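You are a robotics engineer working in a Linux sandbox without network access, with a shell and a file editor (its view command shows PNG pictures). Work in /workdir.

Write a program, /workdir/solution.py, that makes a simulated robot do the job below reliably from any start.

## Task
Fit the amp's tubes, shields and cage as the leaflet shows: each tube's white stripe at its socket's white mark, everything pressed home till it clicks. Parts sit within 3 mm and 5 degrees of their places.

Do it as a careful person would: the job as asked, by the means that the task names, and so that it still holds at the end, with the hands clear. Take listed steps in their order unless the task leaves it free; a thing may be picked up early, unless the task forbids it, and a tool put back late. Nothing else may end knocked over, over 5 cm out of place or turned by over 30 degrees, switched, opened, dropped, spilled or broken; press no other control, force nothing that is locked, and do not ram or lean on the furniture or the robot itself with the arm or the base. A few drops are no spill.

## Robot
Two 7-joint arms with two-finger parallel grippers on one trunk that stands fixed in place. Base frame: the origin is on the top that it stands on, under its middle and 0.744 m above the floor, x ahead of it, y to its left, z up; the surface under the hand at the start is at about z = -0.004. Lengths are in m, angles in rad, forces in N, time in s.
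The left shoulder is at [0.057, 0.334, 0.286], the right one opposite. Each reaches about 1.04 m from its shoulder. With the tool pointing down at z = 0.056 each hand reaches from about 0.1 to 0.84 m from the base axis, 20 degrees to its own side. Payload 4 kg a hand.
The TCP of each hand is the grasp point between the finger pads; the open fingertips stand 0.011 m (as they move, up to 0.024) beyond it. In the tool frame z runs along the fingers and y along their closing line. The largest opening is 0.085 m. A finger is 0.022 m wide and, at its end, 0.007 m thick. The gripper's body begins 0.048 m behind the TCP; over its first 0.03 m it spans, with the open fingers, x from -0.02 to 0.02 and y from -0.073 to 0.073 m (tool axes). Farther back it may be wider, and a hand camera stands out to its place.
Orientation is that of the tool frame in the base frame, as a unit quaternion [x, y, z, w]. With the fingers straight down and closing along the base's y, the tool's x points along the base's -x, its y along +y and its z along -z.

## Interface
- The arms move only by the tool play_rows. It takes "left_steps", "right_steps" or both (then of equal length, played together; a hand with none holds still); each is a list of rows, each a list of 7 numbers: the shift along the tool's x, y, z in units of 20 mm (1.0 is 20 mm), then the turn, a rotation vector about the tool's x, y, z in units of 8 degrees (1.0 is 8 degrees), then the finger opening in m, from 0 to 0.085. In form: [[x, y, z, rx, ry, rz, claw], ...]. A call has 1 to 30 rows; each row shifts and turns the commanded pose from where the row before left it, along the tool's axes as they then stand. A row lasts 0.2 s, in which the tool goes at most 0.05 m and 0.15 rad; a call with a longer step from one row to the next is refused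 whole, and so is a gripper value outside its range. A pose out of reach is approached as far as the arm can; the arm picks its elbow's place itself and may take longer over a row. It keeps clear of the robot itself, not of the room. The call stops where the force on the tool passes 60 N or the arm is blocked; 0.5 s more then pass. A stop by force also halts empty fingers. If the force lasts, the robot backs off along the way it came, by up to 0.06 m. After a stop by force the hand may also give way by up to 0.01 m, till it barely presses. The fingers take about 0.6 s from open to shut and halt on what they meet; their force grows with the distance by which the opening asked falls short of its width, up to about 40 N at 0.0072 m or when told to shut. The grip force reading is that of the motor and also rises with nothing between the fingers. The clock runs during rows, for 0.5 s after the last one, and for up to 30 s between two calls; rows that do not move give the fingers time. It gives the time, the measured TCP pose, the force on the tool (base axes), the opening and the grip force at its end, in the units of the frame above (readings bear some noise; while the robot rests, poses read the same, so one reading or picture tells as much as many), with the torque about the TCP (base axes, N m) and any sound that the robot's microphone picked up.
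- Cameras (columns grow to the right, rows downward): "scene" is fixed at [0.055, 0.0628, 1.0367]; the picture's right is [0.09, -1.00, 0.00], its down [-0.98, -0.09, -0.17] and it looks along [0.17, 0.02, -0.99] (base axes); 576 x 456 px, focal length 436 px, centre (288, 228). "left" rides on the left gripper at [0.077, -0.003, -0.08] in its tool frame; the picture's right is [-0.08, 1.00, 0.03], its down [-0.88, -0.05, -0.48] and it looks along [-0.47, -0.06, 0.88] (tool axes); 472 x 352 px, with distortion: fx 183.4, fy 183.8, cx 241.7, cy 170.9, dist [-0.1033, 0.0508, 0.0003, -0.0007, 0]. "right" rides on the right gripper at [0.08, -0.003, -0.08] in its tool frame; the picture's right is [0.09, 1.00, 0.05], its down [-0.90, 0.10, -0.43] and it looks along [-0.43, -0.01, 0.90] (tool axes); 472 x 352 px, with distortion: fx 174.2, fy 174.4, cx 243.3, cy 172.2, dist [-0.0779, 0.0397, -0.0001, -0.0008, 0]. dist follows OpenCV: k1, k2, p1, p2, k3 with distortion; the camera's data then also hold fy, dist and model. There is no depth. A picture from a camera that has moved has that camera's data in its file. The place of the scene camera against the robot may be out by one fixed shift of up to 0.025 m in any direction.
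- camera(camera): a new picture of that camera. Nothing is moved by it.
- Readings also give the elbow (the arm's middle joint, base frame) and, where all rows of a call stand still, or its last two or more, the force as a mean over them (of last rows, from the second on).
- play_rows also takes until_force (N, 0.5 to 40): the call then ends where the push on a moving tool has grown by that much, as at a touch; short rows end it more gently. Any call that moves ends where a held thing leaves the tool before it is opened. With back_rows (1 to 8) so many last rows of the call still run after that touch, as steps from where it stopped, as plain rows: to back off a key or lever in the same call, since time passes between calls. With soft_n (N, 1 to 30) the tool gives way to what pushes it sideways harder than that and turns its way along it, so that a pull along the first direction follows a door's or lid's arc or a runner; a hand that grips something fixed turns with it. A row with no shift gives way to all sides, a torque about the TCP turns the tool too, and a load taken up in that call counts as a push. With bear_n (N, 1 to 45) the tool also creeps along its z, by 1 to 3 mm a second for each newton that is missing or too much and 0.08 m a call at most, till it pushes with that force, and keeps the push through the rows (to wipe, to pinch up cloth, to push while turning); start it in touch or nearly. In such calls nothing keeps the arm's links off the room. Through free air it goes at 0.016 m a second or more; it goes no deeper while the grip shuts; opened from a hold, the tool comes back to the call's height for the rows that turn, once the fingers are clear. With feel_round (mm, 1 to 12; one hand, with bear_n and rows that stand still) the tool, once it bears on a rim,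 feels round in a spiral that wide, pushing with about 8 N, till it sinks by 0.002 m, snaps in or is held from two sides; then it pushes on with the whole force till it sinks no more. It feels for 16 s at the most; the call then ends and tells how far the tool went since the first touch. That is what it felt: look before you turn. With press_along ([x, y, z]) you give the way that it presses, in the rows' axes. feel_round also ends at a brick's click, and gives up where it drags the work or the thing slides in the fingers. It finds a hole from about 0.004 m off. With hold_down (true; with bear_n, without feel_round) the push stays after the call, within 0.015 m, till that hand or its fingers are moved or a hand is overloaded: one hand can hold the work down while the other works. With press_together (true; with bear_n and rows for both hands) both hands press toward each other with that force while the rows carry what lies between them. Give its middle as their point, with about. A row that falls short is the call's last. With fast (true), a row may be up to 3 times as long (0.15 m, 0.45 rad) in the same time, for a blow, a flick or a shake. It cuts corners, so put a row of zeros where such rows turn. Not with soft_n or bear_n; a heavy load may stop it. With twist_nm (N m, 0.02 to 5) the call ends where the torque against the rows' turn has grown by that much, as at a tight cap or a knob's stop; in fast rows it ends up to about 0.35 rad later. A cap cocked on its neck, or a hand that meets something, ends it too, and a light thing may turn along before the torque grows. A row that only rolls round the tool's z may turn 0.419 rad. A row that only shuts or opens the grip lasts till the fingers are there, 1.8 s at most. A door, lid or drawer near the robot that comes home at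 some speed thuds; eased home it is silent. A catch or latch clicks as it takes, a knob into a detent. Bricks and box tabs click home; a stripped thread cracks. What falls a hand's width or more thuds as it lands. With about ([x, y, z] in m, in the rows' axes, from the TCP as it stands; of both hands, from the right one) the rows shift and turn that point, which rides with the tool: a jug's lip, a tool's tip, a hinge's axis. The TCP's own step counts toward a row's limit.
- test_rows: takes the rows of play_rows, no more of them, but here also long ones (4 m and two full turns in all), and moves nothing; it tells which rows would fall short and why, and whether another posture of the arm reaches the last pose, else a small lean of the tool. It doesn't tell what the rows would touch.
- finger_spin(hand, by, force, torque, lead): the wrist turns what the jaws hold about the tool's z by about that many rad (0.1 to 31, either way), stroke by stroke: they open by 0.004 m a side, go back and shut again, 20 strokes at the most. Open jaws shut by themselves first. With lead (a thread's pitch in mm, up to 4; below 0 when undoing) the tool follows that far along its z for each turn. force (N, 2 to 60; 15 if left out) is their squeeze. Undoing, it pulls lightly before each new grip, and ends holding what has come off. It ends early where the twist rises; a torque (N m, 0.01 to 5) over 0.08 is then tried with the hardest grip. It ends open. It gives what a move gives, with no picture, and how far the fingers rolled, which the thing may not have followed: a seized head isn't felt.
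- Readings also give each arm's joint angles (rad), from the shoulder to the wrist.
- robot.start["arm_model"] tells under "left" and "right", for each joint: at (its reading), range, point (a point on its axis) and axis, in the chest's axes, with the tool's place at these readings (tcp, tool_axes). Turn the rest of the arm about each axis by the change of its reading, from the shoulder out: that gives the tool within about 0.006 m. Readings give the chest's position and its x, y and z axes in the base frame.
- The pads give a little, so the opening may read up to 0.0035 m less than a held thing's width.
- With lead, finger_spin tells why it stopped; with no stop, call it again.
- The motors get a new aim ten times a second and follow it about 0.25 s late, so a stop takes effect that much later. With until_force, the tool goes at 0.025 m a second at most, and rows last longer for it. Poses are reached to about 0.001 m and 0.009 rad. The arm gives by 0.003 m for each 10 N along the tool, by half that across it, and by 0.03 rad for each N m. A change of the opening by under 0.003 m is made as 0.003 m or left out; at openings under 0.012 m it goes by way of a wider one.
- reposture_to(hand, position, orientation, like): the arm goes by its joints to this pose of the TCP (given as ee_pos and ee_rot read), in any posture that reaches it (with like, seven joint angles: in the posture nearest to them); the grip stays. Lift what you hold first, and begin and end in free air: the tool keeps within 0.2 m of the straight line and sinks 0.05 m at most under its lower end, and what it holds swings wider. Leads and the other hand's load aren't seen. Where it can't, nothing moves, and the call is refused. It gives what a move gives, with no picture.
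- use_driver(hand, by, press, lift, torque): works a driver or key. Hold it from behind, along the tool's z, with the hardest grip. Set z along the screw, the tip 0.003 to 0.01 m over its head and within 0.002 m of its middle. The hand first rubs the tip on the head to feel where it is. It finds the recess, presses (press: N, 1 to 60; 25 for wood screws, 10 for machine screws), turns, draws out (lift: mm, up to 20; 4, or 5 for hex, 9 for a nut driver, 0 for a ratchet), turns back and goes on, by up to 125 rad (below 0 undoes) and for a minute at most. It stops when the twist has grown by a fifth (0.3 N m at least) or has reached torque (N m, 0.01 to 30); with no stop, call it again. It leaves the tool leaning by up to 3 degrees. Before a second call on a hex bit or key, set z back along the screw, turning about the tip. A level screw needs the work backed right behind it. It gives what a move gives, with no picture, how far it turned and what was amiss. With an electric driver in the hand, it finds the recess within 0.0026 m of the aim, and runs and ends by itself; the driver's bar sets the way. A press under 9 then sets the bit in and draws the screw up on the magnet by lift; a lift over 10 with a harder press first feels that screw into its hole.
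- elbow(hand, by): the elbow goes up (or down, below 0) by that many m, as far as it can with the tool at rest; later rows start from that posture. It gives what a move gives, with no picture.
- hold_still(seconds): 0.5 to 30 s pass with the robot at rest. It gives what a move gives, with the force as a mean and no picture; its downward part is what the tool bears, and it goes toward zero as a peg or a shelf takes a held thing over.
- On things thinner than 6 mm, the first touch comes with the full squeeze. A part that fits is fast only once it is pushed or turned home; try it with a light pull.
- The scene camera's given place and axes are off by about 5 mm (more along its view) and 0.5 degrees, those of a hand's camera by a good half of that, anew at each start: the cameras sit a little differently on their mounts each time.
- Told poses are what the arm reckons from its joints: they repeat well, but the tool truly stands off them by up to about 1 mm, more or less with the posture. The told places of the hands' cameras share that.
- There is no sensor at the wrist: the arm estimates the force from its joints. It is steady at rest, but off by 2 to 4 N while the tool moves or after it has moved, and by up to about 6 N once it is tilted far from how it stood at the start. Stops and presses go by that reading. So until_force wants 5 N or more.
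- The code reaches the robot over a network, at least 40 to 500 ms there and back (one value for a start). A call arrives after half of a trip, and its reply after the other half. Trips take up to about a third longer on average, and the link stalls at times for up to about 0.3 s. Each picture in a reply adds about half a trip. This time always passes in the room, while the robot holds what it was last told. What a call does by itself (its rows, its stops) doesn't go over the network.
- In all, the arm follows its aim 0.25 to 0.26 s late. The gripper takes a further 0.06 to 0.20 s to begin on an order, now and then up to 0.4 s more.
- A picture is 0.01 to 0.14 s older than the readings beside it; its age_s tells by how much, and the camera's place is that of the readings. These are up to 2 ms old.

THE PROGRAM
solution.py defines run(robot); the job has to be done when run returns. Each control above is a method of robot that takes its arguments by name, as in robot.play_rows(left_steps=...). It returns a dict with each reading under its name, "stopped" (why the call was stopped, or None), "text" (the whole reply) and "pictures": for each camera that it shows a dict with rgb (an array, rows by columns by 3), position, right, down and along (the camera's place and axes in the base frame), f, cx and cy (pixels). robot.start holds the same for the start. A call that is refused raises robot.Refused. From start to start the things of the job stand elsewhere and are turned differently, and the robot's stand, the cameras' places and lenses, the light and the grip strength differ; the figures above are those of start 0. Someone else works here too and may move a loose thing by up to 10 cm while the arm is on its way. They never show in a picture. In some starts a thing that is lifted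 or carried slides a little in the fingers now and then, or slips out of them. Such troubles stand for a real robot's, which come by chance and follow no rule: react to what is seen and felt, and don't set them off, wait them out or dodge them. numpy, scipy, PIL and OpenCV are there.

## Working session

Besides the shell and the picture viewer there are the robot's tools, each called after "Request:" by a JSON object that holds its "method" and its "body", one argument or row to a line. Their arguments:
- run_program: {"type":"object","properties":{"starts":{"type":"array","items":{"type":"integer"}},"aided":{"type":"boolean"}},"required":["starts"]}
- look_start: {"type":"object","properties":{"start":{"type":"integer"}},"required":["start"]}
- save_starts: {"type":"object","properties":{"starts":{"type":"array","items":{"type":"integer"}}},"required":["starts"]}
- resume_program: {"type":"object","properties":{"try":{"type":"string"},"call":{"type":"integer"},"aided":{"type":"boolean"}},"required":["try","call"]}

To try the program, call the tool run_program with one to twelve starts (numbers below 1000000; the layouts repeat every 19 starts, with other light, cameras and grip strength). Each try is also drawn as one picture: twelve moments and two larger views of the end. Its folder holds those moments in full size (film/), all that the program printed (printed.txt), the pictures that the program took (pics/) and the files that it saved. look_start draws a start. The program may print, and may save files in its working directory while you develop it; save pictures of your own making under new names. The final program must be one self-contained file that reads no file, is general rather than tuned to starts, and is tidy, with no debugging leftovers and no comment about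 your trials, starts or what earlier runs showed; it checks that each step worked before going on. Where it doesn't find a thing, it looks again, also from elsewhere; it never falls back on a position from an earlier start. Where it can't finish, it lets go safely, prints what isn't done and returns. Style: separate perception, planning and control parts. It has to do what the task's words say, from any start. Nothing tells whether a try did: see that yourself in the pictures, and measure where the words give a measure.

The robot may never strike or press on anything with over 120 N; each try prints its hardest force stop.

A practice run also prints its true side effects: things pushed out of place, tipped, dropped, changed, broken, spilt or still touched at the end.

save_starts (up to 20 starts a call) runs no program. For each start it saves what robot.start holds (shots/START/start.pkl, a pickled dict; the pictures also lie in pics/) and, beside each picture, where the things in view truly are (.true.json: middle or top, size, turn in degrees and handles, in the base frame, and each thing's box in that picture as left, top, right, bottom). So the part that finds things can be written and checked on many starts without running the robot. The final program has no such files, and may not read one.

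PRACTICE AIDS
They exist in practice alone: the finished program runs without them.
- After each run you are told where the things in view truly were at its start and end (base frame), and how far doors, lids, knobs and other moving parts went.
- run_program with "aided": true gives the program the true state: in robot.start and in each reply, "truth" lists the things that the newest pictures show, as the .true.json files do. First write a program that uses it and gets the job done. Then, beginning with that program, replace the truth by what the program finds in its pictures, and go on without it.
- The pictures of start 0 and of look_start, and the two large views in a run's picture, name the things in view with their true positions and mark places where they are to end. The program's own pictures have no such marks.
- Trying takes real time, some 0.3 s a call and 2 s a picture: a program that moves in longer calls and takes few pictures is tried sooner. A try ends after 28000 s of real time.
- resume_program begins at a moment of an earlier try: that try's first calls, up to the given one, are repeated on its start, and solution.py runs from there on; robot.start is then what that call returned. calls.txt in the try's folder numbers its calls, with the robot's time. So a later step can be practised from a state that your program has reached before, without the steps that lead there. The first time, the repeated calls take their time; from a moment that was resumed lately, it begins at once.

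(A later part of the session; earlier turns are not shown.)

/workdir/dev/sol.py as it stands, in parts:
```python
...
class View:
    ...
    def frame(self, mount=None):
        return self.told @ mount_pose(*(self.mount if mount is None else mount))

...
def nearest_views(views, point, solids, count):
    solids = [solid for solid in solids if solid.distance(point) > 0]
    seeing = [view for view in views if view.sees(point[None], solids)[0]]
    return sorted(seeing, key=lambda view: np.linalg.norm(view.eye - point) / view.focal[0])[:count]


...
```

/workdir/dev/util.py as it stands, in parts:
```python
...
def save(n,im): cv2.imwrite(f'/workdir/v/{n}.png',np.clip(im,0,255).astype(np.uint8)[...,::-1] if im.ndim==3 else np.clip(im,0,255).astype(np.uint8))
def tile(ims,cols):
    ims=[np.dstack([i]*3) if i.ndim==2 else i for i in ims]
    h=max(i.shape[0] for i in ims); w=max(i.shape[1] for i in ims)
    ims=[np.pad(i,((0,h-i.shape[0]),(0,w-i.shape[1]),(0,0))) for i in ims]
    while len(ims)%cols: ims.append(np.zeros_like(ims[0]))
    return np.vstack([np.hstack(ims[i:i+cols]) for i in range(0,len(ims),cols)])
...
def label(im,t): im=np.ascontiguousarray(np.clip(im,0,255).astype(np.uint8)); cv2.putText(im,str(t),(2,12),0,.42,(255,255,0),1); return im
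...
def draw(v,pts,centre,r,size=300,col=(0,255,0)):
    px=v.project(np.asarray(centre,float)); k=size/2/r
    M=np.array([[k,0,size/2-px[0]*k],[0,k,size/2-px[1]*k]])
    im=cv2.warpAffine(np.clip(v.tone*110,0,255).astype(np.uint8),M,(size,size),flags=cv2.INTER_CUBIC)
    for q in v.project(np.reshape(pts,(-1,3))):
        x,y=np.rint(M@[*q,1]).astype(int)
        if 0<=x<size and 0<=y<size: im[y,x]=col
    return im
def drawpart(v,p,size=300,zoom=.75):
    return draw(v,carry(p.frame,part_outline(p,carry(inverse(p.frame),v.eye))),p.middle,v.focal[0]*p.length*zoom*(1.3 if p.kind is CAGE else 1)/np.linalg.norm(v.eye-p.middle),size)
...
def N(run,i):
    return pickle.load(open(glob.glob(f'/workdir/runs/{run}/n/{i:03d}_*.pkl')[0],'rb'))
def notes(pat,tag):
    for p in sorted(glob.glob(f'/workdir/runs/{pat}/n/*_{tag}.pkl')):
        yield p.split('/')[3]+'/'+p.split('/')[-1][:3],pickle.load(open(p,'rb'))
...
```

Request:
{"method": "run_program", "body": {
  "starts": [76,5,12,16,71,77,79,75,70,54,62,69],
  "aided": true
}}

```text
start 76: the program ran to its end; ended at 3212 s after 1237 calls; force stops 0; side effects: amp preamp a on the floor; picture: runs/037_start76/film.png
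truly, at the start (base frame, m): preamp tube middle [0.183, 0.219, 0.01], turned -36.0 degrees; preamp tube middle [0.474, 0.3, 0.01], turned 171.0 degrees; power tube middle [0.377, 0.225, 0.011], turned 122.0 degrees; rectifier tube middle [0.305, 0.272, 0.052], turned 63.0 degrees; tube shield middle [0.223, -0.033, 0.014], turned 39.0 degrees; tube shield middle [0.167, -0.234, 0.014], turned -9.0 degrees; tube cage middle [0.417, -0.272, 0.021], turned 111.0 degrees; amp chassis middle [0.394, 0.014, 0.057], turned -90.0 degrees; leaflet middle [0.619, 0.025, 0.126], turned -90.0 degrees; tube holder middle [0.332, 0.278, 0.007], turned -78.0 degrees; black tone knob middle [0.437, 0.385, 0.004], turned -61.0 degrees; gold volume knob middle [0.343, 0.424, 0.004], turned -95.0 degrees
truly, at the end (base frame, m): preamp tube middle [-0.142, 0.558, -0.73], turned 134.0 degrees; preamp tube middle [0.474, 0.3, 0.01], turned 171.0 degrees; power tube middle [0.443, 0.252, 0.011], turned -145.0 degrees; rectifier tube middle [0.644, 0.618, 0.011], turned 141.0 degrees; tube shield middle [0.222, -0.03, 0.013], turned 131.0 degrees; tube shield middle [0.219, 0.028, 0.013], turned -37.0 degrees; tube cage middle [0.125, -0.005, 0.021], turned 122.0 degrees; gold volume knob middle [0.343, 0.424, 0.004], turned -95.0 degrees; black tone knob middle [0.437, 0.385, 0.004], turned -61.0 degrees; tube holder middle [0.342, 0.333, 0.007], turned -101.0 degrees; black tone knob middle [0.288, 0.412, 0.004], turned -110.0 degrees; soapbar pickup middle [0.307, 0.501, 0.011], turned 13.0 degrees; soapbar pickup middle [0.376, 0.541, 0.011], turned 41.0 degrees; gold volume knob middle [0.194, 0.417, 0.004], turned -122.0 degrees; soapbar pickup middle [0.176, 0.515, 0.011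], turned -21.0 degrees; patch plug middle [0.254, -0.617, 0.003], turned -84.0 degrees
dropped cage
The cage has slipped out of the left hand.
dropped cage
The cage has slipped out of the left hand.
dropped cage
The cage has slipped out of the left hand.
Setback: the shield is not where it was expected.
dropped shield
The shield has slipped out of the left hand.
dropped shield
The shield has slipped out of the right hand.
dropped shield
The shield has slipped out of the left hand.
dropped shield
The shield has slipped out of the left hand.

start 5: the program ran to its end; ended at 1746 s after 794 calls; force stops 0; side effects: none; picture: runs/037_start5/film.png
truly, at the start (base frame, m): preamp tube middle [0.166, 0.316, 0.008], turned -167.0 degrees; preamp tube middle [0.425, 0.369, 0.008], turned 91.0 degrees; power tube middle [0.395, 0.288, 0.048], turned 27.0 degrees; rectifier tube middle [0.314, 0.249, 0.009], turned -103.0 degrees; tube shield middle [0.183, -0.004, 0.012], turned -162.0 degrees; tube shield middle [0.257, -0.221, 0.012], turned -85.0 degrees; tube cage middle [0.409, -0.272, 0.02], turned -64.0 degrees; amp chassis middle [0.36, 0.007, 0.057], turned -92.0 degrees; leaflet middle [0.594, 0.017, 0.123], turned -94.0 degrees; tube holder middle [0.365, 0.293, 0.004], turned -100.0 degrees; black tone knob middle [0.408, 0.412, 0.001], turned -106.0 degrees; gold volume knob middle [0.344, 0.41, 0.001], turned -86.0 degrees; soapbar pickup middle [0.483, 0.473, 0.007], turned -31.0 degrees; black tone knob middle [0.301, 0.379, 0.001], turned -72.0 degrees; soapbar pickup middle [0.354, 0.518, 0.007], turned 8.0 degrees
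truly, at the end (base frame, m): preamp tube middle [0.139, 0.311, 0.008], turned -172.0 degrees; preamp tube middle [0.425, 0.369, 0.008], turned 91.0 degrees; power tube middle [0.395, 0.288, 0.048], turned 27.0 degrees; rectifier tube middle [0.326, 0.257, 0.01], turned 80.0 degrees; tube shield middle [0.239, -0.162, 0.011], turned 96.0 degrees; tube shield middle [0.214, 0.294, 0.011], turned -164.0 degrees; tube cage middle [0.162, -0.432, 0.02], turned 172.0 degrees; black tone knob middle [0.408, 0.412, 0.001], turned -106.0 degrees; gold volume knob middle [0.344, 0.41, 0.001], turned -86.0 degrees; black tone knob middle [0.301, 0.379, 0.001], turned -72.0 degrees; tube holder middle [0.365, 0.294, 0.004], turned -100.0 degrees; soapbar pickup middle [0.354, 0.518, 0.007], turned 8.0 degrees; soapbar pickup middle [0.483, 0.473, 0.007], turned -31.0 degrees; soapbar pickup middle [0.254, 0.498, 0.007], turned 12.0 degrees
dropped cage
The cage has slipped out of the left hand.
dropped cage
The cage has slipped out of the left hand.
dropped cage
The cage has slipped out of the right hand.
dropped shield
The shield has slipped out of the left hand.
dropped shield
The shield has slipped out of the left hand.
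dropped shield
The shield has slipped out of the left hand.
dropped shield
The shield has slipped out of the left hand.

start 12: the program ran to its end; ended at 1995 s after 827 calls; force stops 0; side effects: amp cage was dropped, not set down; picture: runs/037_start12/film.png
truly, at the start (base frame, m): preamp tube middle [0.165, 0.245, 0.008], turned -139.0 degrees; preamp tube middle [0.388, 0.311, 0.008], turned -108.0 degrees; power tube middle [0.328, 0.274, 0.048], turned -8.0 degrees; rectifier tube middle [0.274, 0.355, 0.01], turned -43.0 degrees; tube shield middle [0.094, -0.102, 0.012], turned 132.0 degrees; tube shield middle [0.185, -0.181, 0.012], turned -143.0 degrees; tube cage middle [0.379, -0.181, 0.02], turned 1.0 degrees; gold volume knob middle [0.348, 0.397, 0.002], turned -56.0 degrees; black tone knob middle [0.376, 0.454, 0.002], turned -75.0 degrees; tube holder middle [0.299, 0.277, 0.004], turned -98.0 degrees; amp chassis middle [0.342, 0.047, 0.057], turned -85.0 degrees; black tone knob middle [0.23, 0.412, 0.002], turned -78.0 degrees; leaflet middle [0.579, -0.015, 0.128], turned -88.0 degrees; soapbar pickup middle [0.34, 0.538, 0.007], turned 23.0 degrees; soapbar pickup middle [0.261, 0.51, 0.007], turned -6.0 degrees; gold volume knob middle [0.134, 0.457, 0.002], turned -93.0 degrees
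truly, at the end (base frame, m): preamp tube middle [0.177, 0.255, 0.008], turned 59.0 degrees; preamp tube middle [0.388, 0.311, 0.008], turned -108.0 degrees; power tube middle [0.328, 0.274, 0.048], turned -8.0 degrees; rectifier tube middle [0.274, 0.355, 0.01], turned -43.0 degrees; tube shield middle [0.042, -0.079, 0.011], turned -133.0 degrees; tube shield middle [0.216, -0.118, 0.011], turned -38.0 degrees; tube cage middle [0.138, -0.031, 0.02], turned 128.0 degrees; gold volume knob middle [0.348, 0.397, 0.002], turned -56.0 degrees; black tone knob middle [0.376, 0.454, 0.002], turned -75.0 degrees; soapbar pickup middle [0.34, 0.538, 0.007], turned 23.0 degrees; tube holder middle [0.299, 0.277, 0.004], turned -98.0 degrees; soapbar pickup middle [0.261, 0.51, 0.007], turned -6.0 degrees; black tone knob middle [0.23, 0.412, 0.002], turned -78.0 degrees; gold volume knob middle [0.134, 0.457, 0.002], turned -93.0 degrees
dropped cage
The cage has slipped out of the right hand.
dropped cage
The cage has slipped out of the right hand.
dropped cage
The cage has slipped out of the left hand.
dropped shield
The shield has slipped out of the left hand.
dropped shield
The shield has slipped out of the right hand.
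dropped shield
The shield has slipped out of the left hand.
dropped shield
The shield has slipped out of the right hand.

start 16: the program ran to its end; ended at 2333 s after 875 calls; force stops 0; side effects: none; picture: runs/037_start16/film.png
truly, at the start (base frame, m): preamp tube middle [0.296, 0.406, 0.006], turned 17.0 degrees; preamp tube middle [0.516, 0.412, 0.006], turned 119.0 degrees; power tube middle [0.365, 0.409, 0.007], turned -123.0 degrees; rectifier tube middle [0.341, 0.325, 0.047], turned 144.0 degrees; tube shield middle [0.108, 0.038, 0.01], turned -157.0 degrees; tube shield middle [0.134, -0.155, 0.01], turned 29.0 degrees; tube cage middle [0.37, -0.133, 0.017], turned -28.0 degrees; amp chassis middle [0.369, 0.098, 0.053], turned -90.0 degrees; leaflet middle [0.58, 0.051, 0.125], turned -91.0 degrees; gold volume knob middle [0.379, 0.488, 0.0], turned -66.0 degrees; black tone knob middle [0.448, 0.424, 0.0], turned -70.0 degrees; tube holder middle [0.369, 0.326, 0.003], turned -88.0 degrees; black tone knob middle [0.283, 0.518, 0.0], turned -123.0 degrees; soapbar pickup middle [0.453, 0.587, 0.006], turned 4.0 degrees; soapbar pickup middle [0.364, 0.601, 0.006], turned 22.0 degrees; soapbar pickup middle [0.263, 0.601, 0.006], turned 21.0 degrees
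truly, at the end (base frame, m): preamp tube middle [0.296, 0.406, 0.006], turned 17.0 degrees; preamp tube middle [0.516, 0.412, 0.006], turned 119.0 degrees; power tube middle [0.365, 0.409, 0.007], turned -123.0 degrees; rectifier tube middle [0.341, 0.325, 0.047], turned 144.0 degrees; tube shield middle [0.108, 0.038, 0.01], turned -157.0 degrees; tube shield middle [0.286, -0.156, 0.009], turned 157.0 degrees; tube cage middle [0.396, -0.12, 0.017], turned -46.0 degrees; tube holder middle [0.369, 0.326, 0.003], turned -88.0 degrees; black tone knob middle [0.448, 0.424, 0.0], turned -70.0 degrees; gold volume knob middle [0.379, 0.488, 0.0], turned -66.0 degrees; black tone knob middle [0.283, 0.518, 0.0], turned -123.0 degrees; soapbar pickup middle [0.453, 0.587, 0.006], turned 4.0 degrees; soapbar pickup middle [0.364, 0.601, 0.006], turned 22.0 degrees; soapbar pickup middle [0.263, 0.601, 0.006], turned 21.0 degrees; patch plug middle [0.175, -0.539, -0.001], turned -90.0 degrees; amp chassis middle [0.369, 0.098, 0.053], turned -90.0 degrees
dropped cage
The cage has slipped out of the right hand.
dropped cage
The cage has slipped out of the right hand.
Setback: the right arm was stopped: stopped (right hand): the held thing left the tool; the commanded pose is now the measured one.
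The cage has slipped out of the right hand.
dropped cage
The cage has slipped out of the right hand.
dropped shield
The shield has slipped out of the right hand.
dropped shield
The shield has slipped out of the left hand.
Setback: lifting the shield was stopped: stopped in row 5 (left hand): the held thing left the tool; the commanded pose is now the measured one.
The shield has slipped out of the left hand.
Setback: the right arm was stopped: stopped (right hand): the held thing left the tool; the commanded pose is now the measured one.
The shield has slipped out of the right hand.
dropped shield
The shield has slipped out of the right hand.
dropped shield
The shield has slipped out of the left hand.

start 71: the program ran to its end; ended at 5596 s after 2238 calls; force stops 0; side effects: amp cage was dropped, not set down; picture: runs/037_start71/film.png
truly, at the start (base frame, m): preamp tube middle [0.13, 0.153, 0.011], turned -43.0 degrees; preamp tube middle [0.46, 0.248, 0.011], turned -99.0 degrees; power tube middle [0.29, 0.185, 0.051], turned 60.0 degrees; rectifier tube middle [0.232, 0.246, 0.013], turned 75.0 degrees; tube shield middle [0.158, -0.162, 0.015], turned 68.0 degrees; tube shield middle [0.226, -0.339, 0.015], turned -150.0 degrees; tube cage middle [0.463, -0.326, 0.023], turned 93.0 degrees; amp chassis middle [0.369, -0.048, 0.059], turned -86.0 degrees; leaflet middle [0.594, 0.025, 0.121], turned -88.0 degrees; tube holder middle [0.267, 0.167, 0.008], turned -53.0 degrees; black tone knob middle [0.39, 0.305, 0.006], turned -47.0 degrees
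truly, at the end (base frame, m): preamp tube middle [0.13, 0.153, 0.012], turned -43.0 degrees; preamp tube middle [0.422, 0.483, 0.012], turned 167.0 degrees; power tube middle [0.278, 0.297, 0.013], turned -70.0 degrees; rectifier tube middle [0.225, 0.238, 0.013], turned 67.0 degrees; tube shield middle [0.1, -0.181, 0.015], turned -1.0 degrees; tube shield middle [0.2, -0.045, 0.015], turned -26.0 degrees; tube cage middle [0.206, 0.088, 0.044], turned -79.0 degrees; soapbar pickup middle [0.397, 0.427, 0.011], turned 26.0 degrees; soapbar pickup middle [0.309, 0.436, 0.011], turned 3.0 degrees; gold volume knob middle [0.339, 0.349, 0.006], turned -103.0 degrees; black tone knob middle [0.39, 0.305, 0.006], turned -47.0 degrees; black tone knob middle [0.274, 0.344, 0.006], turned -96.0 degrees; soapbar pickup middle [0.185, 0.433, 0.011], turned -22.0 degrees; gold volume knob middle [0.164, 0.337, 0.006], turned -64.0 degrees; tube holder middle [0.267, 0.168, 0.008], turned -53.0 degrees
dropped cage
The cage has slipped out of the left hand.
Setback: the right hand did not get its grip.
dropped cage
The cage has slipped out of the left hand.
Setback: no cage is in sight.
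Setback: no cage is in sight.
Setback: no cage is in sight.
Setback: no cage is in sight.
Setback: no cage is in sight.
Setback: no cage is in sight.
Setback: no cage is in sight.
Setback: no cage is in sight.
GAVE UP cage
Setback: the shield is not where it was expected.
dropped shield
The shield has slipped out of the left hand.
Setback: the right hand did not get its grip.
dropped shield
The shield has slipped out of the right hand.
dropped shield
The shield has slipped out of the left hand.
dropped shield
The shield has slipped out of the right hand.

start 77: the program ran to its end; ended at 1992 s after 815 calls; force stops 0; side effects: none; picture: runs/037_start77/film.png
truly, at the start (base frame, m): preamp tube middle [0.22, 0.229, 0.011], turned -82.0 degrees; preamp tube middle [0.537, 0.163, 0.011], turned -15.0 degrees; power tube middle [0.446, 0.203, 0.012], turned 43.0 degrees; rectifier tube middle [0.362, 0.194, 0.013], turned 87.0 degrees; tube shield middle [0.168, -0.172, 0.015], turned -83.0 degrees; tube shield middle [0.191, -0.298, 0.015], turned 30.0 degrees; tube cage middle [0.337, -0.325, 0.024], turned 167.0 degrees; leaflet middle [0.569, -0.163, 0.119], turned -97.0 degrees; amp chassis middle [0.362, -0.094, 0.063], turned -96.0 degrees; tube holder middle [0.398, 0.124, 0.008], turned -87.0 degrees; gold volume knob middle [0.364, 0.25, 0.004], turned -125.0 degrees; black tone knob middle [0.495, 0.239, 0.004], turned -52.0 degrees; black tone knob middle [0.34, 0.293, 0.004], turned -105.0 degrees; gold volume knob middle [0.231, 0.316, 0.004], turned -74.0 degrees
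truly, at the end (base frame, m): preamp tube middle [0.217, 0.239, 0.011], turned 112.0 degrees; preamp tube middle [0.537, 0.163, 0.011], turned -15.0 degrees; power tube middle [0.446, 0.203, 0.012], turned 43.0 degrees; rectifier tube middle [0.362, 0.194, 0.013], turned 87.0 degrees; tube shield middle [0.236, -0.159, 0.015], turned 14.0 degrees; tube shield middle [0.018, 0.232, 0.015], turned -120.0 degrees; tube cage middle [0.038, -0.204, 0.024], turned -20.0 degrees; soapbar pickup middle [0.407, 0.394, 0.01], turned -2.0 degrees; soapbar pickup middle [0.295, 0.411, 0.01], turned -26.0 degrees; soapbar pickup middle [0.491, 0.354, 0.01], turned -50.0 degrees; black tone knob middle [0.34, 0.293, 0.004], turned -105.0 degrees; gold volume knob middle [0.364, 0.25, 0.004], turned -125.0 degrees; gold volume knob middle [0.231, 0.316, 0.004], turned -74.0 degrees; black tone knob middle [0.495, 0.239, 0.004], turned -52.0 degrees; leaflet middle [0.569, -0.163, 0.119], turned -97.0 degrees; amp chassis middle [0.363, -0.094, 0.063], turned -96.0 degrees
dropped cage
The cage has slipped out of the right hand.
dropped cage
The cage has slipped out of the left hand.
dropped cage
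The cage has slipped out of the right hand.
dropped shield
The shield has slipped out of the right hand.
Setback: lifting the shield was stopped: stopped in row 6 (right hand): the held thing left the tool; the commanded pose is now the measured one.
The shield has slipped out of the right hand.
dropped shield
The shield has slipped out of the right hand.
dropped shield
The shield has slipped out of the right hand.
dropped shield
The shield has slipped out of the left hand.

start 79: the program ran to its end; ended at 3053 s after 1348 calls; force stops 0; side effects: amp preamp a broken; amp cage was dropped, not set down; amp shield b was dropped, not set down; picture: runs/037_start79/film.png
truly, at the start (base frame, m): preamp tube middle [0.181, 0.127, 0.01], turned -79.0 degrees; preamp tube middle [0.42, 0.255, 0.01], turned 121.0 degrees; power tube middle [0.376, 0.276, 0.012], turned -38.0 degrees; rectifier tube middle [0.324, 0.177, 0.058], turned -28.0 degrees; tube shield middle [0.144, -0.128, 0.015], turned 147.0 degrees; tube shield middle [0.215, -0.327, 0.015], turned -125.0 degrees; tube cage middle [0.402, -0.381, 0.023], turned 18.0 degrees; amp chassis middle [0.379, -0.069, 0.064], turned -101.0 degrees; tube holder middle [0.356, 0.176, 0.007], turned -92.0 degrees; leaflet middle [0.611, -0.088, 0.121], turned -98.0 degrees; gold volume knob middle [0.276, 0.285, 0.003], turned -40.0 degrees; gold volume knob middle [0.398, 0.331, 0.003], turned -87.0 degrees; black tone knob middle [0.341, 0.364, 0.003], turned -143.0 degrees
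truly, at the end (base frame, m): preamp tube middle [-9.554, 0.677, -60.746], turned 97.0 degrees; preamp tube middle [0.42, 0.255, 0.01], turned 121.0 degrees; power tube middle [0.376, 0.276, 0.012], turned -38.0 degrees; rectifier tube middle [0.326, 0.182, 0.058], turned -30.0 degrees; tube shield middle [0.052, -0.247, 0.015], turned -124.0 degrees; tube shield middle [0.152, -0.014, 0.014], turned -5.0 degrees; tube cage middle [0.069, 0.23, 0.052], turned -139.0 degrees; soapbar pickup middle [0.413, 0.407, 0.009], turned -1.0 degrees; black tone knob middle [0.341, 0.364, 0.003], turned -143.0 degrees; gold volume knob middle [0.398, 0.331, 0.003], turned -87.0 degrees; soapbar pickup middle [0.276, 0.436, 0.009], turned -61.0 degrees; soapbar pickup middle [0.504, 0.429, 0.009], turned -10.0 degrees; black tone knob middle [0.513, 0.337, 0.003], turned -105.0 degrees; gold volume knob middle [0.276, 0.285, 0.003], turned -40.0 degrees; tube holder middle [0.359, 0.181, 0.007], turned -94.0 degrees
dropped cage
The cage has slipped out of the right hand.
Setback: the fingertips missed their place at the cage.
dropped cage
The cage has slipped out of the left hand.
dropped cage
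The cage has slipped out of the left hand.
dropped shield
The shield has slipped out of the right hand.
dropped shield
The shield has slipped out of the left hand.
Setback: the left hand was stopped as it turned: stopped in row 5 (left hand): the held thing left the tool; the commanded pose is now the measured one.
The shield has slipped out of the left hand.
dropped shield
The shield has slipped out of the left hand.
dropped shield
The shield has slipped out of the right hand.

start 75: the program ran to its end; ended at 7040 s after 2784 calls; force stops 0; side effects: none; picture: runs/037_start75/film.png
truly, at the start (base frame, m): preamp tube middle [0.218, 0.22, 0.008], turned 75.0 degrees; preamp tube middle [0.463, 0.197, 0.008], turned -88.0 degrees; power tube middle [0.381, 0.253, 0.052], turned 55.0 degrees; rectifier tube middle [0.237, 0.11, 0.01], turned -25.0 degrees; tube shield middle [0.217, -0.161, 0.012], turned -89.0 degrees; tube shield middle [0.189, -0.325, 0.012], turned -10.0 degrees; tube cage middle [0.425, -0.34, 0.021], turned 83.0 degrees; amp chassis middle [0.364, 0.012, 0.062], turned -88.0 degrees; tube holder middle [0.349, 0.256, 0.004], turned -94.0 degrees; leaflet middle [0.624, 0.028, 0.115], turned -89.0 degrees; black tone knob middle [0.398, 0.373, 0.0], turned -77.0 degrees; black tone knob middle [0.287, 0.351, 0.0], turned -66.0 degrees; gold volume knob middle [0.339, 0.42, 0.0], turned -114.0 degrees; gold volume knob middle [0.241, 0.4, 0.0], turned -132.0 degrees
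truly, at the end (base frame, m): preamp tube middle [0.463, 0.197, 0.008], turned -88.0 degrees; power tube middle [0.382, 0.255, 0.052], turned 54.0 degrees; rectifier tube middle [0.237, 0.11, 0.01], turned -25.0 degrees; tube shield middle [0.217, -0.161, 0.012], turned -89.0 degrees; tube shield middle [0.156, -0.278, 0.012], turned -28.0 degrees; tube cage middle [0.23, 0.221, 0.04], turned 29.0 degrees; soapbar pickup middle [0.282, 0.484, 0.006], turned -10.0 degrees; tube holder middle [0.35, 0.259, 0.004], turned -96.0 degrees; soapbar pickup middle [0.202, 0.484, 0.006], turned -14.0 degrees
dropped cage
The cage has slipped out of the left hand.
Setback: no cage is in sight.
Setback: no cage is in sight.
Setback: no cage is in sight.
Setback: no cage is in sight.
Setback: no cage is in sight.
Setback: no cage is in sight.
Setback: no cage is in sight.
Setback: no cage is in sight.
GAVE UP cage
Setback: no cage is in sight.
Setback: no cage is in sight.
Setback: no cage is in sight.
Setback: no cage is in sight.
Setback: no cage is in sight.
Setback: no cage is in sight.
Setback: no cage is in sight.
Setback: no cage is in sight.
GAVE UP cage
dropped shield
The shield has slipped out of the left hand.
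dropped shield
The shield has slipped out of the left hand.
dropped shield
The shield has slipped out of the left hand.
dropped shield
The shield has slipped out of the left hand.

start 70: the program ran to its end; ended at 2052 s after 863 calls; force stops 0; side effects: amp cage was dropped, not set down; picture: runs/037_start70/film.png
truly, at the start (base frame, m): preamp tube middle [0.136, 0.209, 0.008], turned -59.0 degrees; preamp tube middle [0.266, 0.406, 0.008], turned -123.0 degrees; power tube middle [0.218, 0.322, 0.05], turned -46.0 degrees; rectifier tube middle [0.28, 0.325, 0.054], turned -3.0 degrees; tube shield middle [0.149, -0.026, 0.012], turned -42.0 degrees; tube shield middle [0.095, -0.165, 0.012], turned 96.0 degrees; tube cage middle [0.584, -0.117, 0.02], turned 80.0 degrees; amp chassis middle [0.336, 0.096, 0.06], turned -85.0 degrees; soapbar pickup middle [0.37, 0.522, 0.005], turned 13.0 degrees; black tone knob middle [0.369, 0.414, 0.0], turned -99.0 degrees; leaflet middle [0.548, 0.245, 0.119], turned -87.0 degrees; gold volume knob middle [0.307, 0.463, 0.0], turned -110.0 degrees; soapbar pickup middle [0.253, 0.543, 0.005], turned 65.0 degrees; black tone knob middle [0.223, 0.453, 0.0], turned -102.0 degrees; tube holder middle [0.249, 0.324, 0.004], turned -88.0 degrees; gold volume knob middle [0.177, 0.429, 0.0], turned -128.0 degrees
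truly, at the end (base frame, m): preamp tube middle [0.136, 0.209, 0.008], turned -59.0 degrees; preamp tube middle [0.266, 0.406, 0.008], turned -123.0 degrees; power tube middle [0.218, 0.322, 0.05], turned -46.0 degrees; rectifier tube middle [0.28, 0.325, 0.054], turned -3.0 degrees; tube shield middle [0.096, 0.1, 0.011], turned -17.0 degrees; tube shield middle [0.126, -0.044, 0.011], turned 74.0 degrees; tube cage middle [0.165, -0.229, 0.048], turned -102.0 degrees; black tone knob middle [0.369, 0.414, 0.0], turned -99.0 degrees; leaflet middle [0.548, 0.245, 0.119], turned -87.0 degrees; soapbar pickup middle [0.37, 0.522, 0.005], turned 13.0 degrees; tube holder middle [0.249, 0.324, 0.004], turned -88.0 degrees; soapbar pickup middle [0.253, 0.543, 0.005], turned 65.0 degrees; gold volume knob middle [0.177, 0.429, 0.0], turned -128.0 degrees; patch plug middle [0.197, -0.555, -0.001], turned -85.0 degrees; amp chassis middle [0.336, 0.096, 0.06], turned -85.0 degrees
dropped cage
The cage has slipped out of the right hand.
Setback: the cage is not seen in the hand.
dropped cage
The cage has slipped out of the right hand.
dropped cage
The cage has slipped out of the left hand.
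Setback: the shield has swung round in the fingers.
Setback: the right arm was stopped: stopped (right hand): the held thing left the tool; the commanded pose is now the measured one.
The shield has slipped out of the right hand.
dropped shield
The shield has slipped out of the right hand.
dropped shield
The shield has slipped out of the left hand.
dropped shield
The shield has slipped out of the right hand.
dropped shield
The shield has slipped out of the left hand.

start 54: the program ran to its end; ended at 3483 s after 1362 calls; force stops 0; side effects: none; picture: runs/037_start54/film.png
truly, at the start (base frame, m): preamp tube middle [0.297, 0.404, 0.006], turned 17.0 degrees; preamp tube middle [0.521, 0.415, 0.006], turned 119.0 degrees; power tube middle [0.367, 0.408, 0.007], turned -123.0 degrees; rectifier tube middle [0.341, 0.325, 0.047], turned 144.0 degrees; tube shield middle [0.108, 0.038, 0.01], turned -157.0 degrees; tube shield middle [0.134, -0.155, 0.01], turned 29.0 degrees; tube cage middle [0.37, -0.133, 0.017], turned -28.0 degrees; amp chassis middle [0.369, 0.098, 0.053], turned -90.0 degrees; leaflet middle [0.58, 0.051, 0.125], turned -91.0 degrees; gold volume knob middle [0.379, 0.488, 0.0], turned -66.0 degrees; black tone knob middle [0.283, 0.518, 0.0], turned -123.0 degrees; soapbar pickup middle [0.364, 0.601, 0.006], turned 22.0 degrees; soapbar pickup middle [0.263, 0.601, 0.006], turned 21.0 degrees; black tone knob middle [0.448, 0.424, 0.0], turned -70.0 degrees; soapbar pickup middle [0.453, 0.587, 0.006], turned 4.0 degrees; gold volume knob middle [0.197, 0.488, 0.0], turned -137.0 degrees
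truly, at the end (base frame, m): preamp tube middle [0.297, 0.404, 0.006], turned 17.0 degrees; preamp tube middle [0.52, 0.419, 0.006], turned 123.0 degrees; power tube middle [0.367, 0.408, 0.007], turned -123.0 degrees; rectifier tube middle [0.341, 0.325, 0.047], turned 144.0 degrees; tube shield middle [0.221, -0.004, 0.028], turned 83.0 degrees; tube shield middle [0.446, 0.379, 0.02], turned 120.0 degrees; tube cage middle [0.17, 0.113, 0.017], turned 118.0 degrees; tube holder middle [0.369, 0.326, 0.003], turned -88.0 degrees; black tone knob middle [0.447, 0.425, 0.0], turned -70.0 degrees; gold volume knob middle [0.379, 0.488, 0.0], turned -66.0 degrees; black tone knob middle [0.283, 0.518, 0.0], turned -123.0 degrees; soapbar pickup middle [0.453, 0.587, 0.006], turned 4.0 degrees; soapbar pickup middle [0.364, 0.601, 0.006], turned 22.0 degrees; gold volume knob middle [0.197, 0.488, 0.0], turned -137.0 degrees; soapbar pickup middle [0.263, 0.601, 0.006], turned 21.0 degrees; patch plug middle [0.175, -0.539, -0.001], turned -90.0 degrees
dropped cage
The cage has slipped out of the right hand.
dropped cage
The cage has slipped out of the left hand.
Setback: the cage has moved.
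Setback: the cage is not where it was expected.
Setback: the left hand did not get its grip.
dropped cage
The cage has slipped out of the left hand.
dropped shield
The shield has slipped out of the left hand.
dropped shield
The shield has slipped out of the left hand.
Setback: the shield is not where it was expected.
dropped shield
The shield has slipped out of the left hand.
dropped shield
The shield has slipped out of the left hand.

start 62: the program ran to its end; ended at 1922 s after 832 calls; force stops 0; side effects: none; picture: runs/037_start62/film.png
truly, at the start (base frame, m): preamp tube middle [0.167, 0.313, 0.008], turned -167.0 degrees; preamp tube middle [0.427, 0.369, 0.008], turned 90.0 degrees; power tube middle [0.395, 0.288, 0.048], turned 27.0 degrees; rectifier tube middle [0.314, 0.252, 0.01], turned 122.0 degrees; tube shield middle [0.183, -0.004, 0.012], turned -162.0 degrees; tube shield middle [0.257, -0.221, 0.012], turned -85.0 degrees; tube cage middle [0.409, -0.272, 0.02], turned -64.0 degrees; amp chassis middle [0.36, 0.007, 0.057], turned -92.0 degrees; tube holder middle [0.365, 0.293, 0.004], turned -100.0 degrees; leaflet middle [0.594, 0.017, 0.123], turned -94.0 degrees; black tone knob middle [0.301, 0.379, 0.001], turned -72.0 degrees; black tone knob middle [0.408, 0.412, 0.001], turned -106.0 degrees; gold volume knob middle [0.344, 0.41, 0.001], turned -86.0 degrees; soapbar pickup middle [0.483, 0.473, 0.007], turned -31.0 degrees; soapbar pickup middle [0.354, 0.518, 0.007], turned 8.0 degrees; soapbar pickup middle [0.254, 0.498, 0.007], turned 12.0 degrees
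truly, at the end (base frame, m): preamp tube middle [0.18, 0.342, 0.008], turned 32.0 degrees; preamp tube middle [0.427, 0.369, 0.008], turned 90.0 degrees; power tube middle [0.395, 0.288, 0.048], turned 27.0 degrees; rectifier tube middle [0.314, 0.252, 0.01], turned 122.0 degrees; tube shield middle [0.202, 0.269, 0.011], turned -136.0 degrees; tube shield middle [0.156, -0.052, 0.011], turned -145.0 degrees; tube cage middle [0.151, 0.14, 0.02], turned -2.0 degrees; black tone knob middle [0.408, 0.412, 0.001], turned -106.0 degrees; gold volume knob middle [0.344, 0.41, 0.001], turned -86.0 degrees; black tone knob middle [0.301, 0.379, 0.001], turned -72.0 degrees; tube holder middle [0.365, 0.293, 0.004], turned -100.0 degrees; soapbar pickup middle [0.354, 0.518, 0.007], turned 8.0 degrees; soapbar pickup middle [0.483, 0.473, 0.007], turned -31.0 degrees; soapbar pickup middle [0.254, 0.498, 0.007], turned 12.0 degrees; gold volume knob middle [0.202, 0.464, 0.001], turned -50.0 degrees
dropped cage
The cage has slipped out of the right hand.
Setback: lifting the cage was stopped: stopped in row 6 (right hand): the held thing left the tool; the commanded pose is now the measured one.
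The cage has slipped out of the right hand.
dropped cage
The cage has slipped out of the right hand.
dropped cage
The cage has slipped out of the left hand.
dropped shield
The shield has slipped out of the right hand.
dropped shield
The shield has slipped out of the right hand.
dropped shield
The shield has slipped out of the right hand.
dropped shield
The shield has slipped out of the right hand.

start 69: the program ran to its end; ended at 4057 s after 1740 calls; force stops 0; side effects: none; picture: runs/037_start69/film.png
truly, at the start (base frame, m): preamp tube middle [0.164, 0.247, 0.008], turned -139.0 degrees; preamp tube middle [0.392, 0.31, 0.008], turned -108.0 degrees; power tube middle [0.328, 0.274, 0.048], turned -8.0 degrees; rectifier tube middle [0.274, 0.357, 0.009], turned 100.0 degrees; tube shield middle [0.094, -0.102, 0.012], turned 132.0 degrees; tube shield middle [0.185, -0.181, 0.012], turned -143.0 degrees; tube cage middle [0.379, -0.181, 0.02], turned 1.0 degrees; leaflet middle [0.579, -0.015, 0.128], turned -88.0 degrees; amp chassis middle [0.342, 0.047, 0.057], turned -85.0 degrees; tube holder middle [0.299, 0.277, 0.004], turned -98.0 degrees; gold volume knob middle [0.348, 0.397, 0.002], turned -56.0 degrees; black tone knob middle [0.376, 0.454, 0.002], turned -75.0 degrees; black tone knob middle [0.23, 0.412, 0.002], turned -78.0 degrees; soapbar pickup middle [0.261, 0.51, 0.007], turned -6.0 degrees; soapbar pickup middle [0.34, 0.538, 0.007], turned 23.0 degrees
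truly, at the end (base frame, m): preamp tube middle [0.158, 0.281, 0.008], turned 49.0 degrees; preamp tube middle [0.392, 0.31, 0.008], turned -108.0 degrees; power tube middle [0.329, 0.274, 0.048], turned -8.0 degrees; rectifier tube middle [0.274, 0.357, 0.009], turned 100.0 degrees; tube shield middle [0.105, 0.271, 0.011], turned 107.0 degrees; tube shield middle [0.259, -0.08, 0.06], turned -175.0 degrees; tube cage middle [0.198, -0.095, 0.02], turned 96.0 degrees; gold volume knob middle [0.348, 0.397, 0.002], turned -56.0 degrees; black tone knob middle [0.376, 0.454, 0.002], turned -75.0 degrees; soapbar pickup middle [0.34, 0.538, 0.007], turned 23.0 degrees; tube holder middle [0.3, 0.278, 0.004], turned -98.0 degrees; soapbar pickup middle [0.261, 0.51, 0.007], turned -6.0 degrees; black tone knob middle [0.23, 0.412, 0.002], turned -78.0 degrees; soapbar pickup middle [0.179, 0.542, 0.007], turned 7.0 degrees; gold volume knob middle [0.134, 0.457, 0.002], turned -93.0 degrees
dropped cage
The cage has slipped out of the right hand.
Setback: there is no room to grasp the cage.
Setback: there is no room to grasp the cage.
Setback: there is no room to grasp the cage.
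Setback: there is no room to grasp the cage.
Setback: there is no room to grasp the cage.
Setback: there is no room to grasp the cage.
Setback: there is no room to grasp the cage.
Setback: there is no room to grasp the cage.
GAVE UP cage
Setback: there is no room to grasp the cage.
Setback: there is no room to grasp the cage.
Setback: there is no room to grasp the cage.
Setback: there is no room to grasp the cage.
Setback: there is no room to grasp the cage.
Setback: there is no room to grasp the cage.
Setback: there is no room to grasp the cage.
Setback: there is no room to grasp the cage.
GAVE UP cage
dropped shield
The shield has slipped out of the right hand.
dropped shield
The shield has slipped out of the right hand.
dropped shield
The shield has slipped out of the left hand.
dropped shield
The shield has slipped out of the right hand.
```

```bash
cd /workdir; for s in 76 79 71 75 69 54; do echo == $s; sed 's/TRUTH.*//' runs/037_start$s/log.txt | grep -e DROP -e ' shove ' -e ' touch ' -e setback -e ' shut ' | cut -d' ' -f1,2,6- | cut -c1-190 | awk '/DROP.*shield/{exit} {print}' | grep -v "no cage is\|no room" | head -22; done
```

```text
== 76
8 c115 touch  amiss=None height=-0.0004028 force=[-2.9  0.8  0.9]
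9 c117 shove  what=cage means=push plan=[-0.0161  0.0161] turn=-8.021 stopped=None force=[ 1.3 -0.4 -0.7] went=[-0.0154  0.0155  0.0006]
13 c131 touch  amiss=None height=-0.0008246 force=[-0.6  0.5  0.6]
14 c133 shove  what=cage means=push plan=[-0.0049  0.0194] turn=0.0001146 stopped=None force=[-0.9  1.5 -0.2] went=[-0.0046  0.0196  0.0008]
19 c153 shut  hand=left width=0.002 expected=0.003 force=[-0.4 -0.8  0. ]
21 c160 DROP  kind=cage at=[0.21   0.1604 0.2054]
29 c298 shut  hand=left width=0.002 expected=0.003 force=[ 2.5 -0.9  0.5]
31 c302 DROP  kind=cage at=[0.2216 0.2145 0.1588]
39 c441 shut  hand=left width=0.002 expected=0.003 force=[1.3 2.9 2.6]
41 c445 DROP  kind=cage at=[0.178  0.1773 0.2306]
48 c576 setback  text=the shield is not where it was expected
55 c714 touch  amiss=False height=-0.001723 force=[-0.5  1.2  8.1]
56 c716 shove  what=shield means=press plan=[0.0078 0.0128] turn=0 stopped=None force=[-5.3 -0.9 14.1] went=[0.0062 0.0123 0.0012]
61 c743 shut  hand=left width=0.0336 expected=0.035 force=[ 2.3  0.6 -0.6]
== 79
9 c124 shut  hand=right width=0.002 expected=0.003 force=[ 0.4 -1.3  2.1]
10 c129 DROP  kind=cage at=[ 0.3022 -0.1354  0.2197]
16 c215 touch  amiss=False height=-0.001117 force=[ 0.4 -1.2  9. ]
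17 c217 shove  what=cage means=press plan=[-0.0008  0.0025] turn=30 stopped=None force=[-2.5 -2.4 10.9] went=[-0.0014  0.0008  0.0011]
22 c236 touch  amiss=True height=-0.01492 force=[-0.3 -0.8  2.3]
23 c237 setback  text=the fingertips missed their place at the cage
29 c318 touch  amiss=False height=0.0001473 force=[-1.1 -2.9 10.2]
30 c320 shove  what=cage means=press plan=[-0.004   0.0143] turn=30 stopped=None force=[-0.6 -2.3 12. ] went=[-0.0045  0.0141  0.0008]
36 c338 shut  hand=left width=0.002 expected=0.003 force=[ 0.8 -2.8  1. ]
37 c341 DROP  kind=cage at=[0.1922 0.0513 0.2206]
47 c482 shut  hand=left width=0.002 expected=0.003 force=[ 1.3 -3.2  0.8]
48 c487 DROP  kind=cage at=[0.2097 0.16   0.204 ]
56 c636 shut  hand=left width=0.0383 expected=0.03995 force=[ 0.7 -2.   1.2]
62 c656 shut  hand=right width=0.0399 expected=0.03995 force=[ 0.9 -1.   4.5]
== 71
9 c121 shut  hand=left width=0.002 expected=0.003 force=[ 0.5 -0.2  1.1]
10 c125 DROP  kind=cage at=[0.3798 0.227  0.2501]
18 c258 touch  amiss=False height=-0.001212 force=[-2.8  1.8  6.9]
19 c260 shove  what=cage means=press plan=[0.0092 0.0282] turn=-30 stopped=None force=[-1.6 -3.1  9.2] went=[0.008  0.0275 0.    ]
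24 c281 setback  text=the right hand did not get its grip
31 c409 touch  amiss=None height=-9.832e-05 force=[0.4 0.4 0.1]
32 c412 shove  what=cage means=push plan=[0.0554 0.1713] turn=0.001031 stopped=None force=[2.3 1.2 0.9] went=[ 0.0553  0.1724 -0.0002]
37 c430 shut  hand=left width=0.002 expected=0.003 force=[-1.3  3.1  0.2]
38 c436 DROP  kind=cage at=[0.2699 0.1599 0.2067]
75 c1482 setback  text=the shield is not where it was expected
83 c1615 shut  hand=right width=0.034 expected=0.03544 force=[ 2.5 -1.8  0.8]
89 c1634 shut  hand=left width=0.0356 expected=0.03544 force=[ 1.8 -0.7 -1. ]
== 75
9 c124 shut  hand=left width=0.0019 expected=0.003 force=[-0.8 -0.6  3.2]
10 c132 DROP  kind=cage at=[0.21   0.1599 0.2012]
82 c2225 shut  hand=right width=0.0379 expected=0.03974 force=[2.1 0.3 2.3]
88 c2246 shut  hand=left width=0.04 expected=0.03974 force=[-0.4 -0.8  1.2]
== 69
8 c108 touch  amiss=False height=-0.0004804 force=[-2.  -2.7 10.8]
9 c110 shove  what=cage means=press plan=[-0.0055 -0.0141] turn=30 stopped=None force=[-1.3 -0.9  9.7] went=[-0.0054 -0.0148 -0.0001]
14 c130 shut  hand=right width=0.0019 expected=0.003 force=[-4.9 -1.3  2.4]
15 c135 DROP  kind=cage at=[ 0.2094 -0.1601  0.2033]
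101 c1210 touch  amiss=False height=-0.002832 force=[ 0.1 -0.6  9.8]
102 c1212 shove  what=shield means=press plan=[-0.0274 -0.0123] turn=0 stopped=None force=[ 0.8 -0.3  9.2] went=[-0.0269 -0.0111 -0.0001]
107 c1229 shut  hand=left width=0.036 expected=0.03606 force=[-1.2  1.8  0.6]
113 c1247 shut  hand=right width=0.0348 expected=0.03606 force=[ 3.1 -5.2  0.5]
== 54
8 c103 touch  amiss=None height=-0.0003058 force=[-0.7  0.6  1.5]
9 c105 shove  what=cage means=push plan=[-0.0684  0.0582] turn=32.09 stopped=None force=[ 0.9 -0.7  0.2] went=[-0.0685  0.058  -0.0002]
14 c122 shut  hand=right width=0.002 expected=0.003 force=[1.6 0.5 2.9]
15 c126 DROP  kind=cage at=[ 0.2925 -0.1322  0.21  ]
23 c196 shut  hand=right width=0.002 expected=0.003 force=[-0.5  0.1  0.9]
27 c211 shut  hand=left width=0.05 expected=0.04992 force=[ 0.2 -1.1  2.7]
28 c216 DROP  kind=cage at=[ 0.2217 -0.0065  0.1672]
36 c343 setback  text=the cage has moved
40 c416 setback  text=the cage is not where it was expected
48 c541 shut  hand=left width=0.0092 expected=0.003 force=[ 2.6 -5.  17.2]
49 c543 setback  text=the left hand did not get its grip
56 c615 shut  hand=left width=0.002 expected=0.003 force=[ 1.  -2.5  3.9]
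57 c619 DROP  kind=cage at=[0.2696 0.08   0.2019]
64 c687 shut  hand=right width=0.0333 expected=0.03485 force=[-0.2 -0.7  2.6]
70 c707 shut  hand=left width=0.0348 expected=0.03485 force=[ 1.5 -1.3  1.4]
```

```bash
cd /workdir && cat > /tmp/t.py <<'EOF'
exec(open('/workdir/dev/util.py').read())
ims=[]
def near(run,i,c):
    k=N(run,i); V=nearest_views(k['views'],np.array(c),(),3)
    for v in V[:2]: ims.append(label(draw(v,[[0,0,0]],c,95,260),f'{run[4:]} {i}'))
def ex(run,i):
    k=N(run,i)
    for v in k['views'][:2]: ims.append(label(drawpart(v,k['found'],260,.85),f"{run[4:]} {i} {k['found'].score:.2f}"))
near('037_start71',39,(.206,.088,.044)); near('037_start75',11,(.23,.221,.04))
import re
for run,lo,hi in (('037_start69',15,22),('037_start54',29,48),('037_start79',17,22),('037_start71',19,24)):
    for n,k in notes(run,'examine'):
        i=int(n[-3:])
        if lo<i<hi: ex(run,i); print(n,[(t['centre'],t['tilt']) for t in k['truth'] if 'cage' in t['name']],k['found'].middle,k['found'].frame[2,:3])
save('a',tile(ims,6))
EOF
python3 /tmp/t.py
```

```text
Traceback (most recent call last):
  File "/tmp/t.py", line 9, in <module>
    near('037_start71',39,(.206,.088,.044)); near('037_start75',11,(.23,.221,.04))
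    ~~~~^^^^^^^^^^^^^^^^^^^^^^^^^^^^^^^^^^^
  File "/tmp/t.py", line 4, in near
    k=N(run,i); V=nearest_views(k['views'],np.array(c),(),3)
  File "<string>", line 63, in N
IndexError: list index out of range
```

View /workdir/v/a.png

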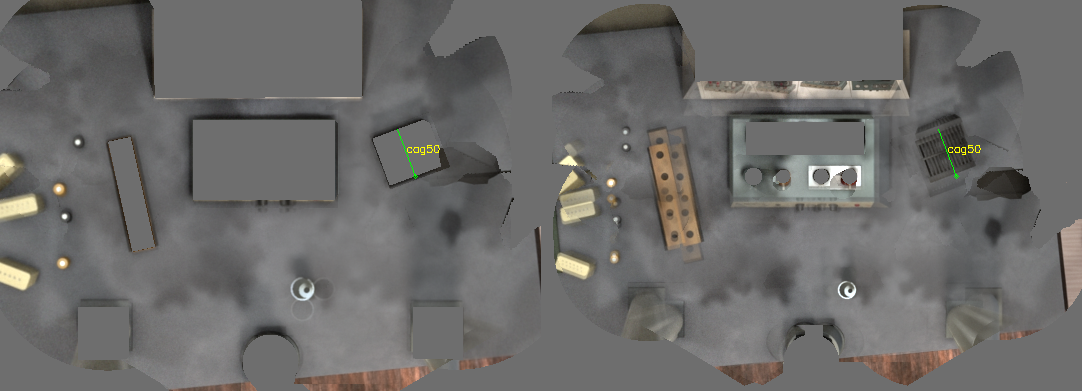

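```bash
cd /workdir && ls runs/037_start71/n | grep survey | tr '\n' ' '; ls runs/037_start75/n | grep survey | head -4; sed -i "s/'037_start71',39/'037_start71',41/; s/'037_start75',11/'037_start75',13/" /tmp/t.py; python3 /tmp/t.py
```

```text
004_survey.pkl 013_survey.pkl 014_survey.pkl 026_survey.pkl 027_survey.pkl 040_survey.pkl 041_survey.pkl 044_survey.pkl 045_survey.pkl 048_survey.pkl 049_survey.pkl 052_survey.pkl 053_survey.pkl 056_survey.pkl 057_survey.pkl 060_survey.pkl 061_survey.pkl 064_survey.pkl 065_survey.pkl 068_survey.pkl 069_survey.pkl 072_survey.pkl 073_survey.pkl 077_survey.pkl 078_survey.pkl 093_survey.pkl 094_survey.pkl 101_survey.pkl 102_survey.pkl 110_survey.pkl 111_survey.pkl 120_survey.pkl 121_survey.pkl 004_survey.pkl
012_survey.pkl
013_survey.pkl
016_survey.pkl
037_start69/018 [([0.198, -0.095, 0.02], 90)] [ 0.1983 -0.0949  0.019 ] [ 1.      0.0038 -0.0037]
037_start54/033 [([0.097, 0.088, 0.035], 90)] [0.0952 0.0892 0.0158] [ 0.999  -0.0397 -0.02  ]
037_start54/039 [([0.097, 0.088, 0.035], 90)] [0.0956 0.0856 0.0166] [ 0.9999  0.009  -0.0087]
037_start54/044 [([0.097, 0.088, 0.035], 90)] [0.0977 0.0889 0.018 ] [0.9995 0.0123 0.0274]
037_start79/019 [([0.115, 0.005, 0.023], 90)] [0.1144 0.0056 0.0228] [ 1.      0.0021 -0.0011]
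037_start71/020 [([0.46, 0.235, 0.023], 90)] [0.4694 0.2525 0.0217] [ 0.9999 -0.0112 -0.0035]
```

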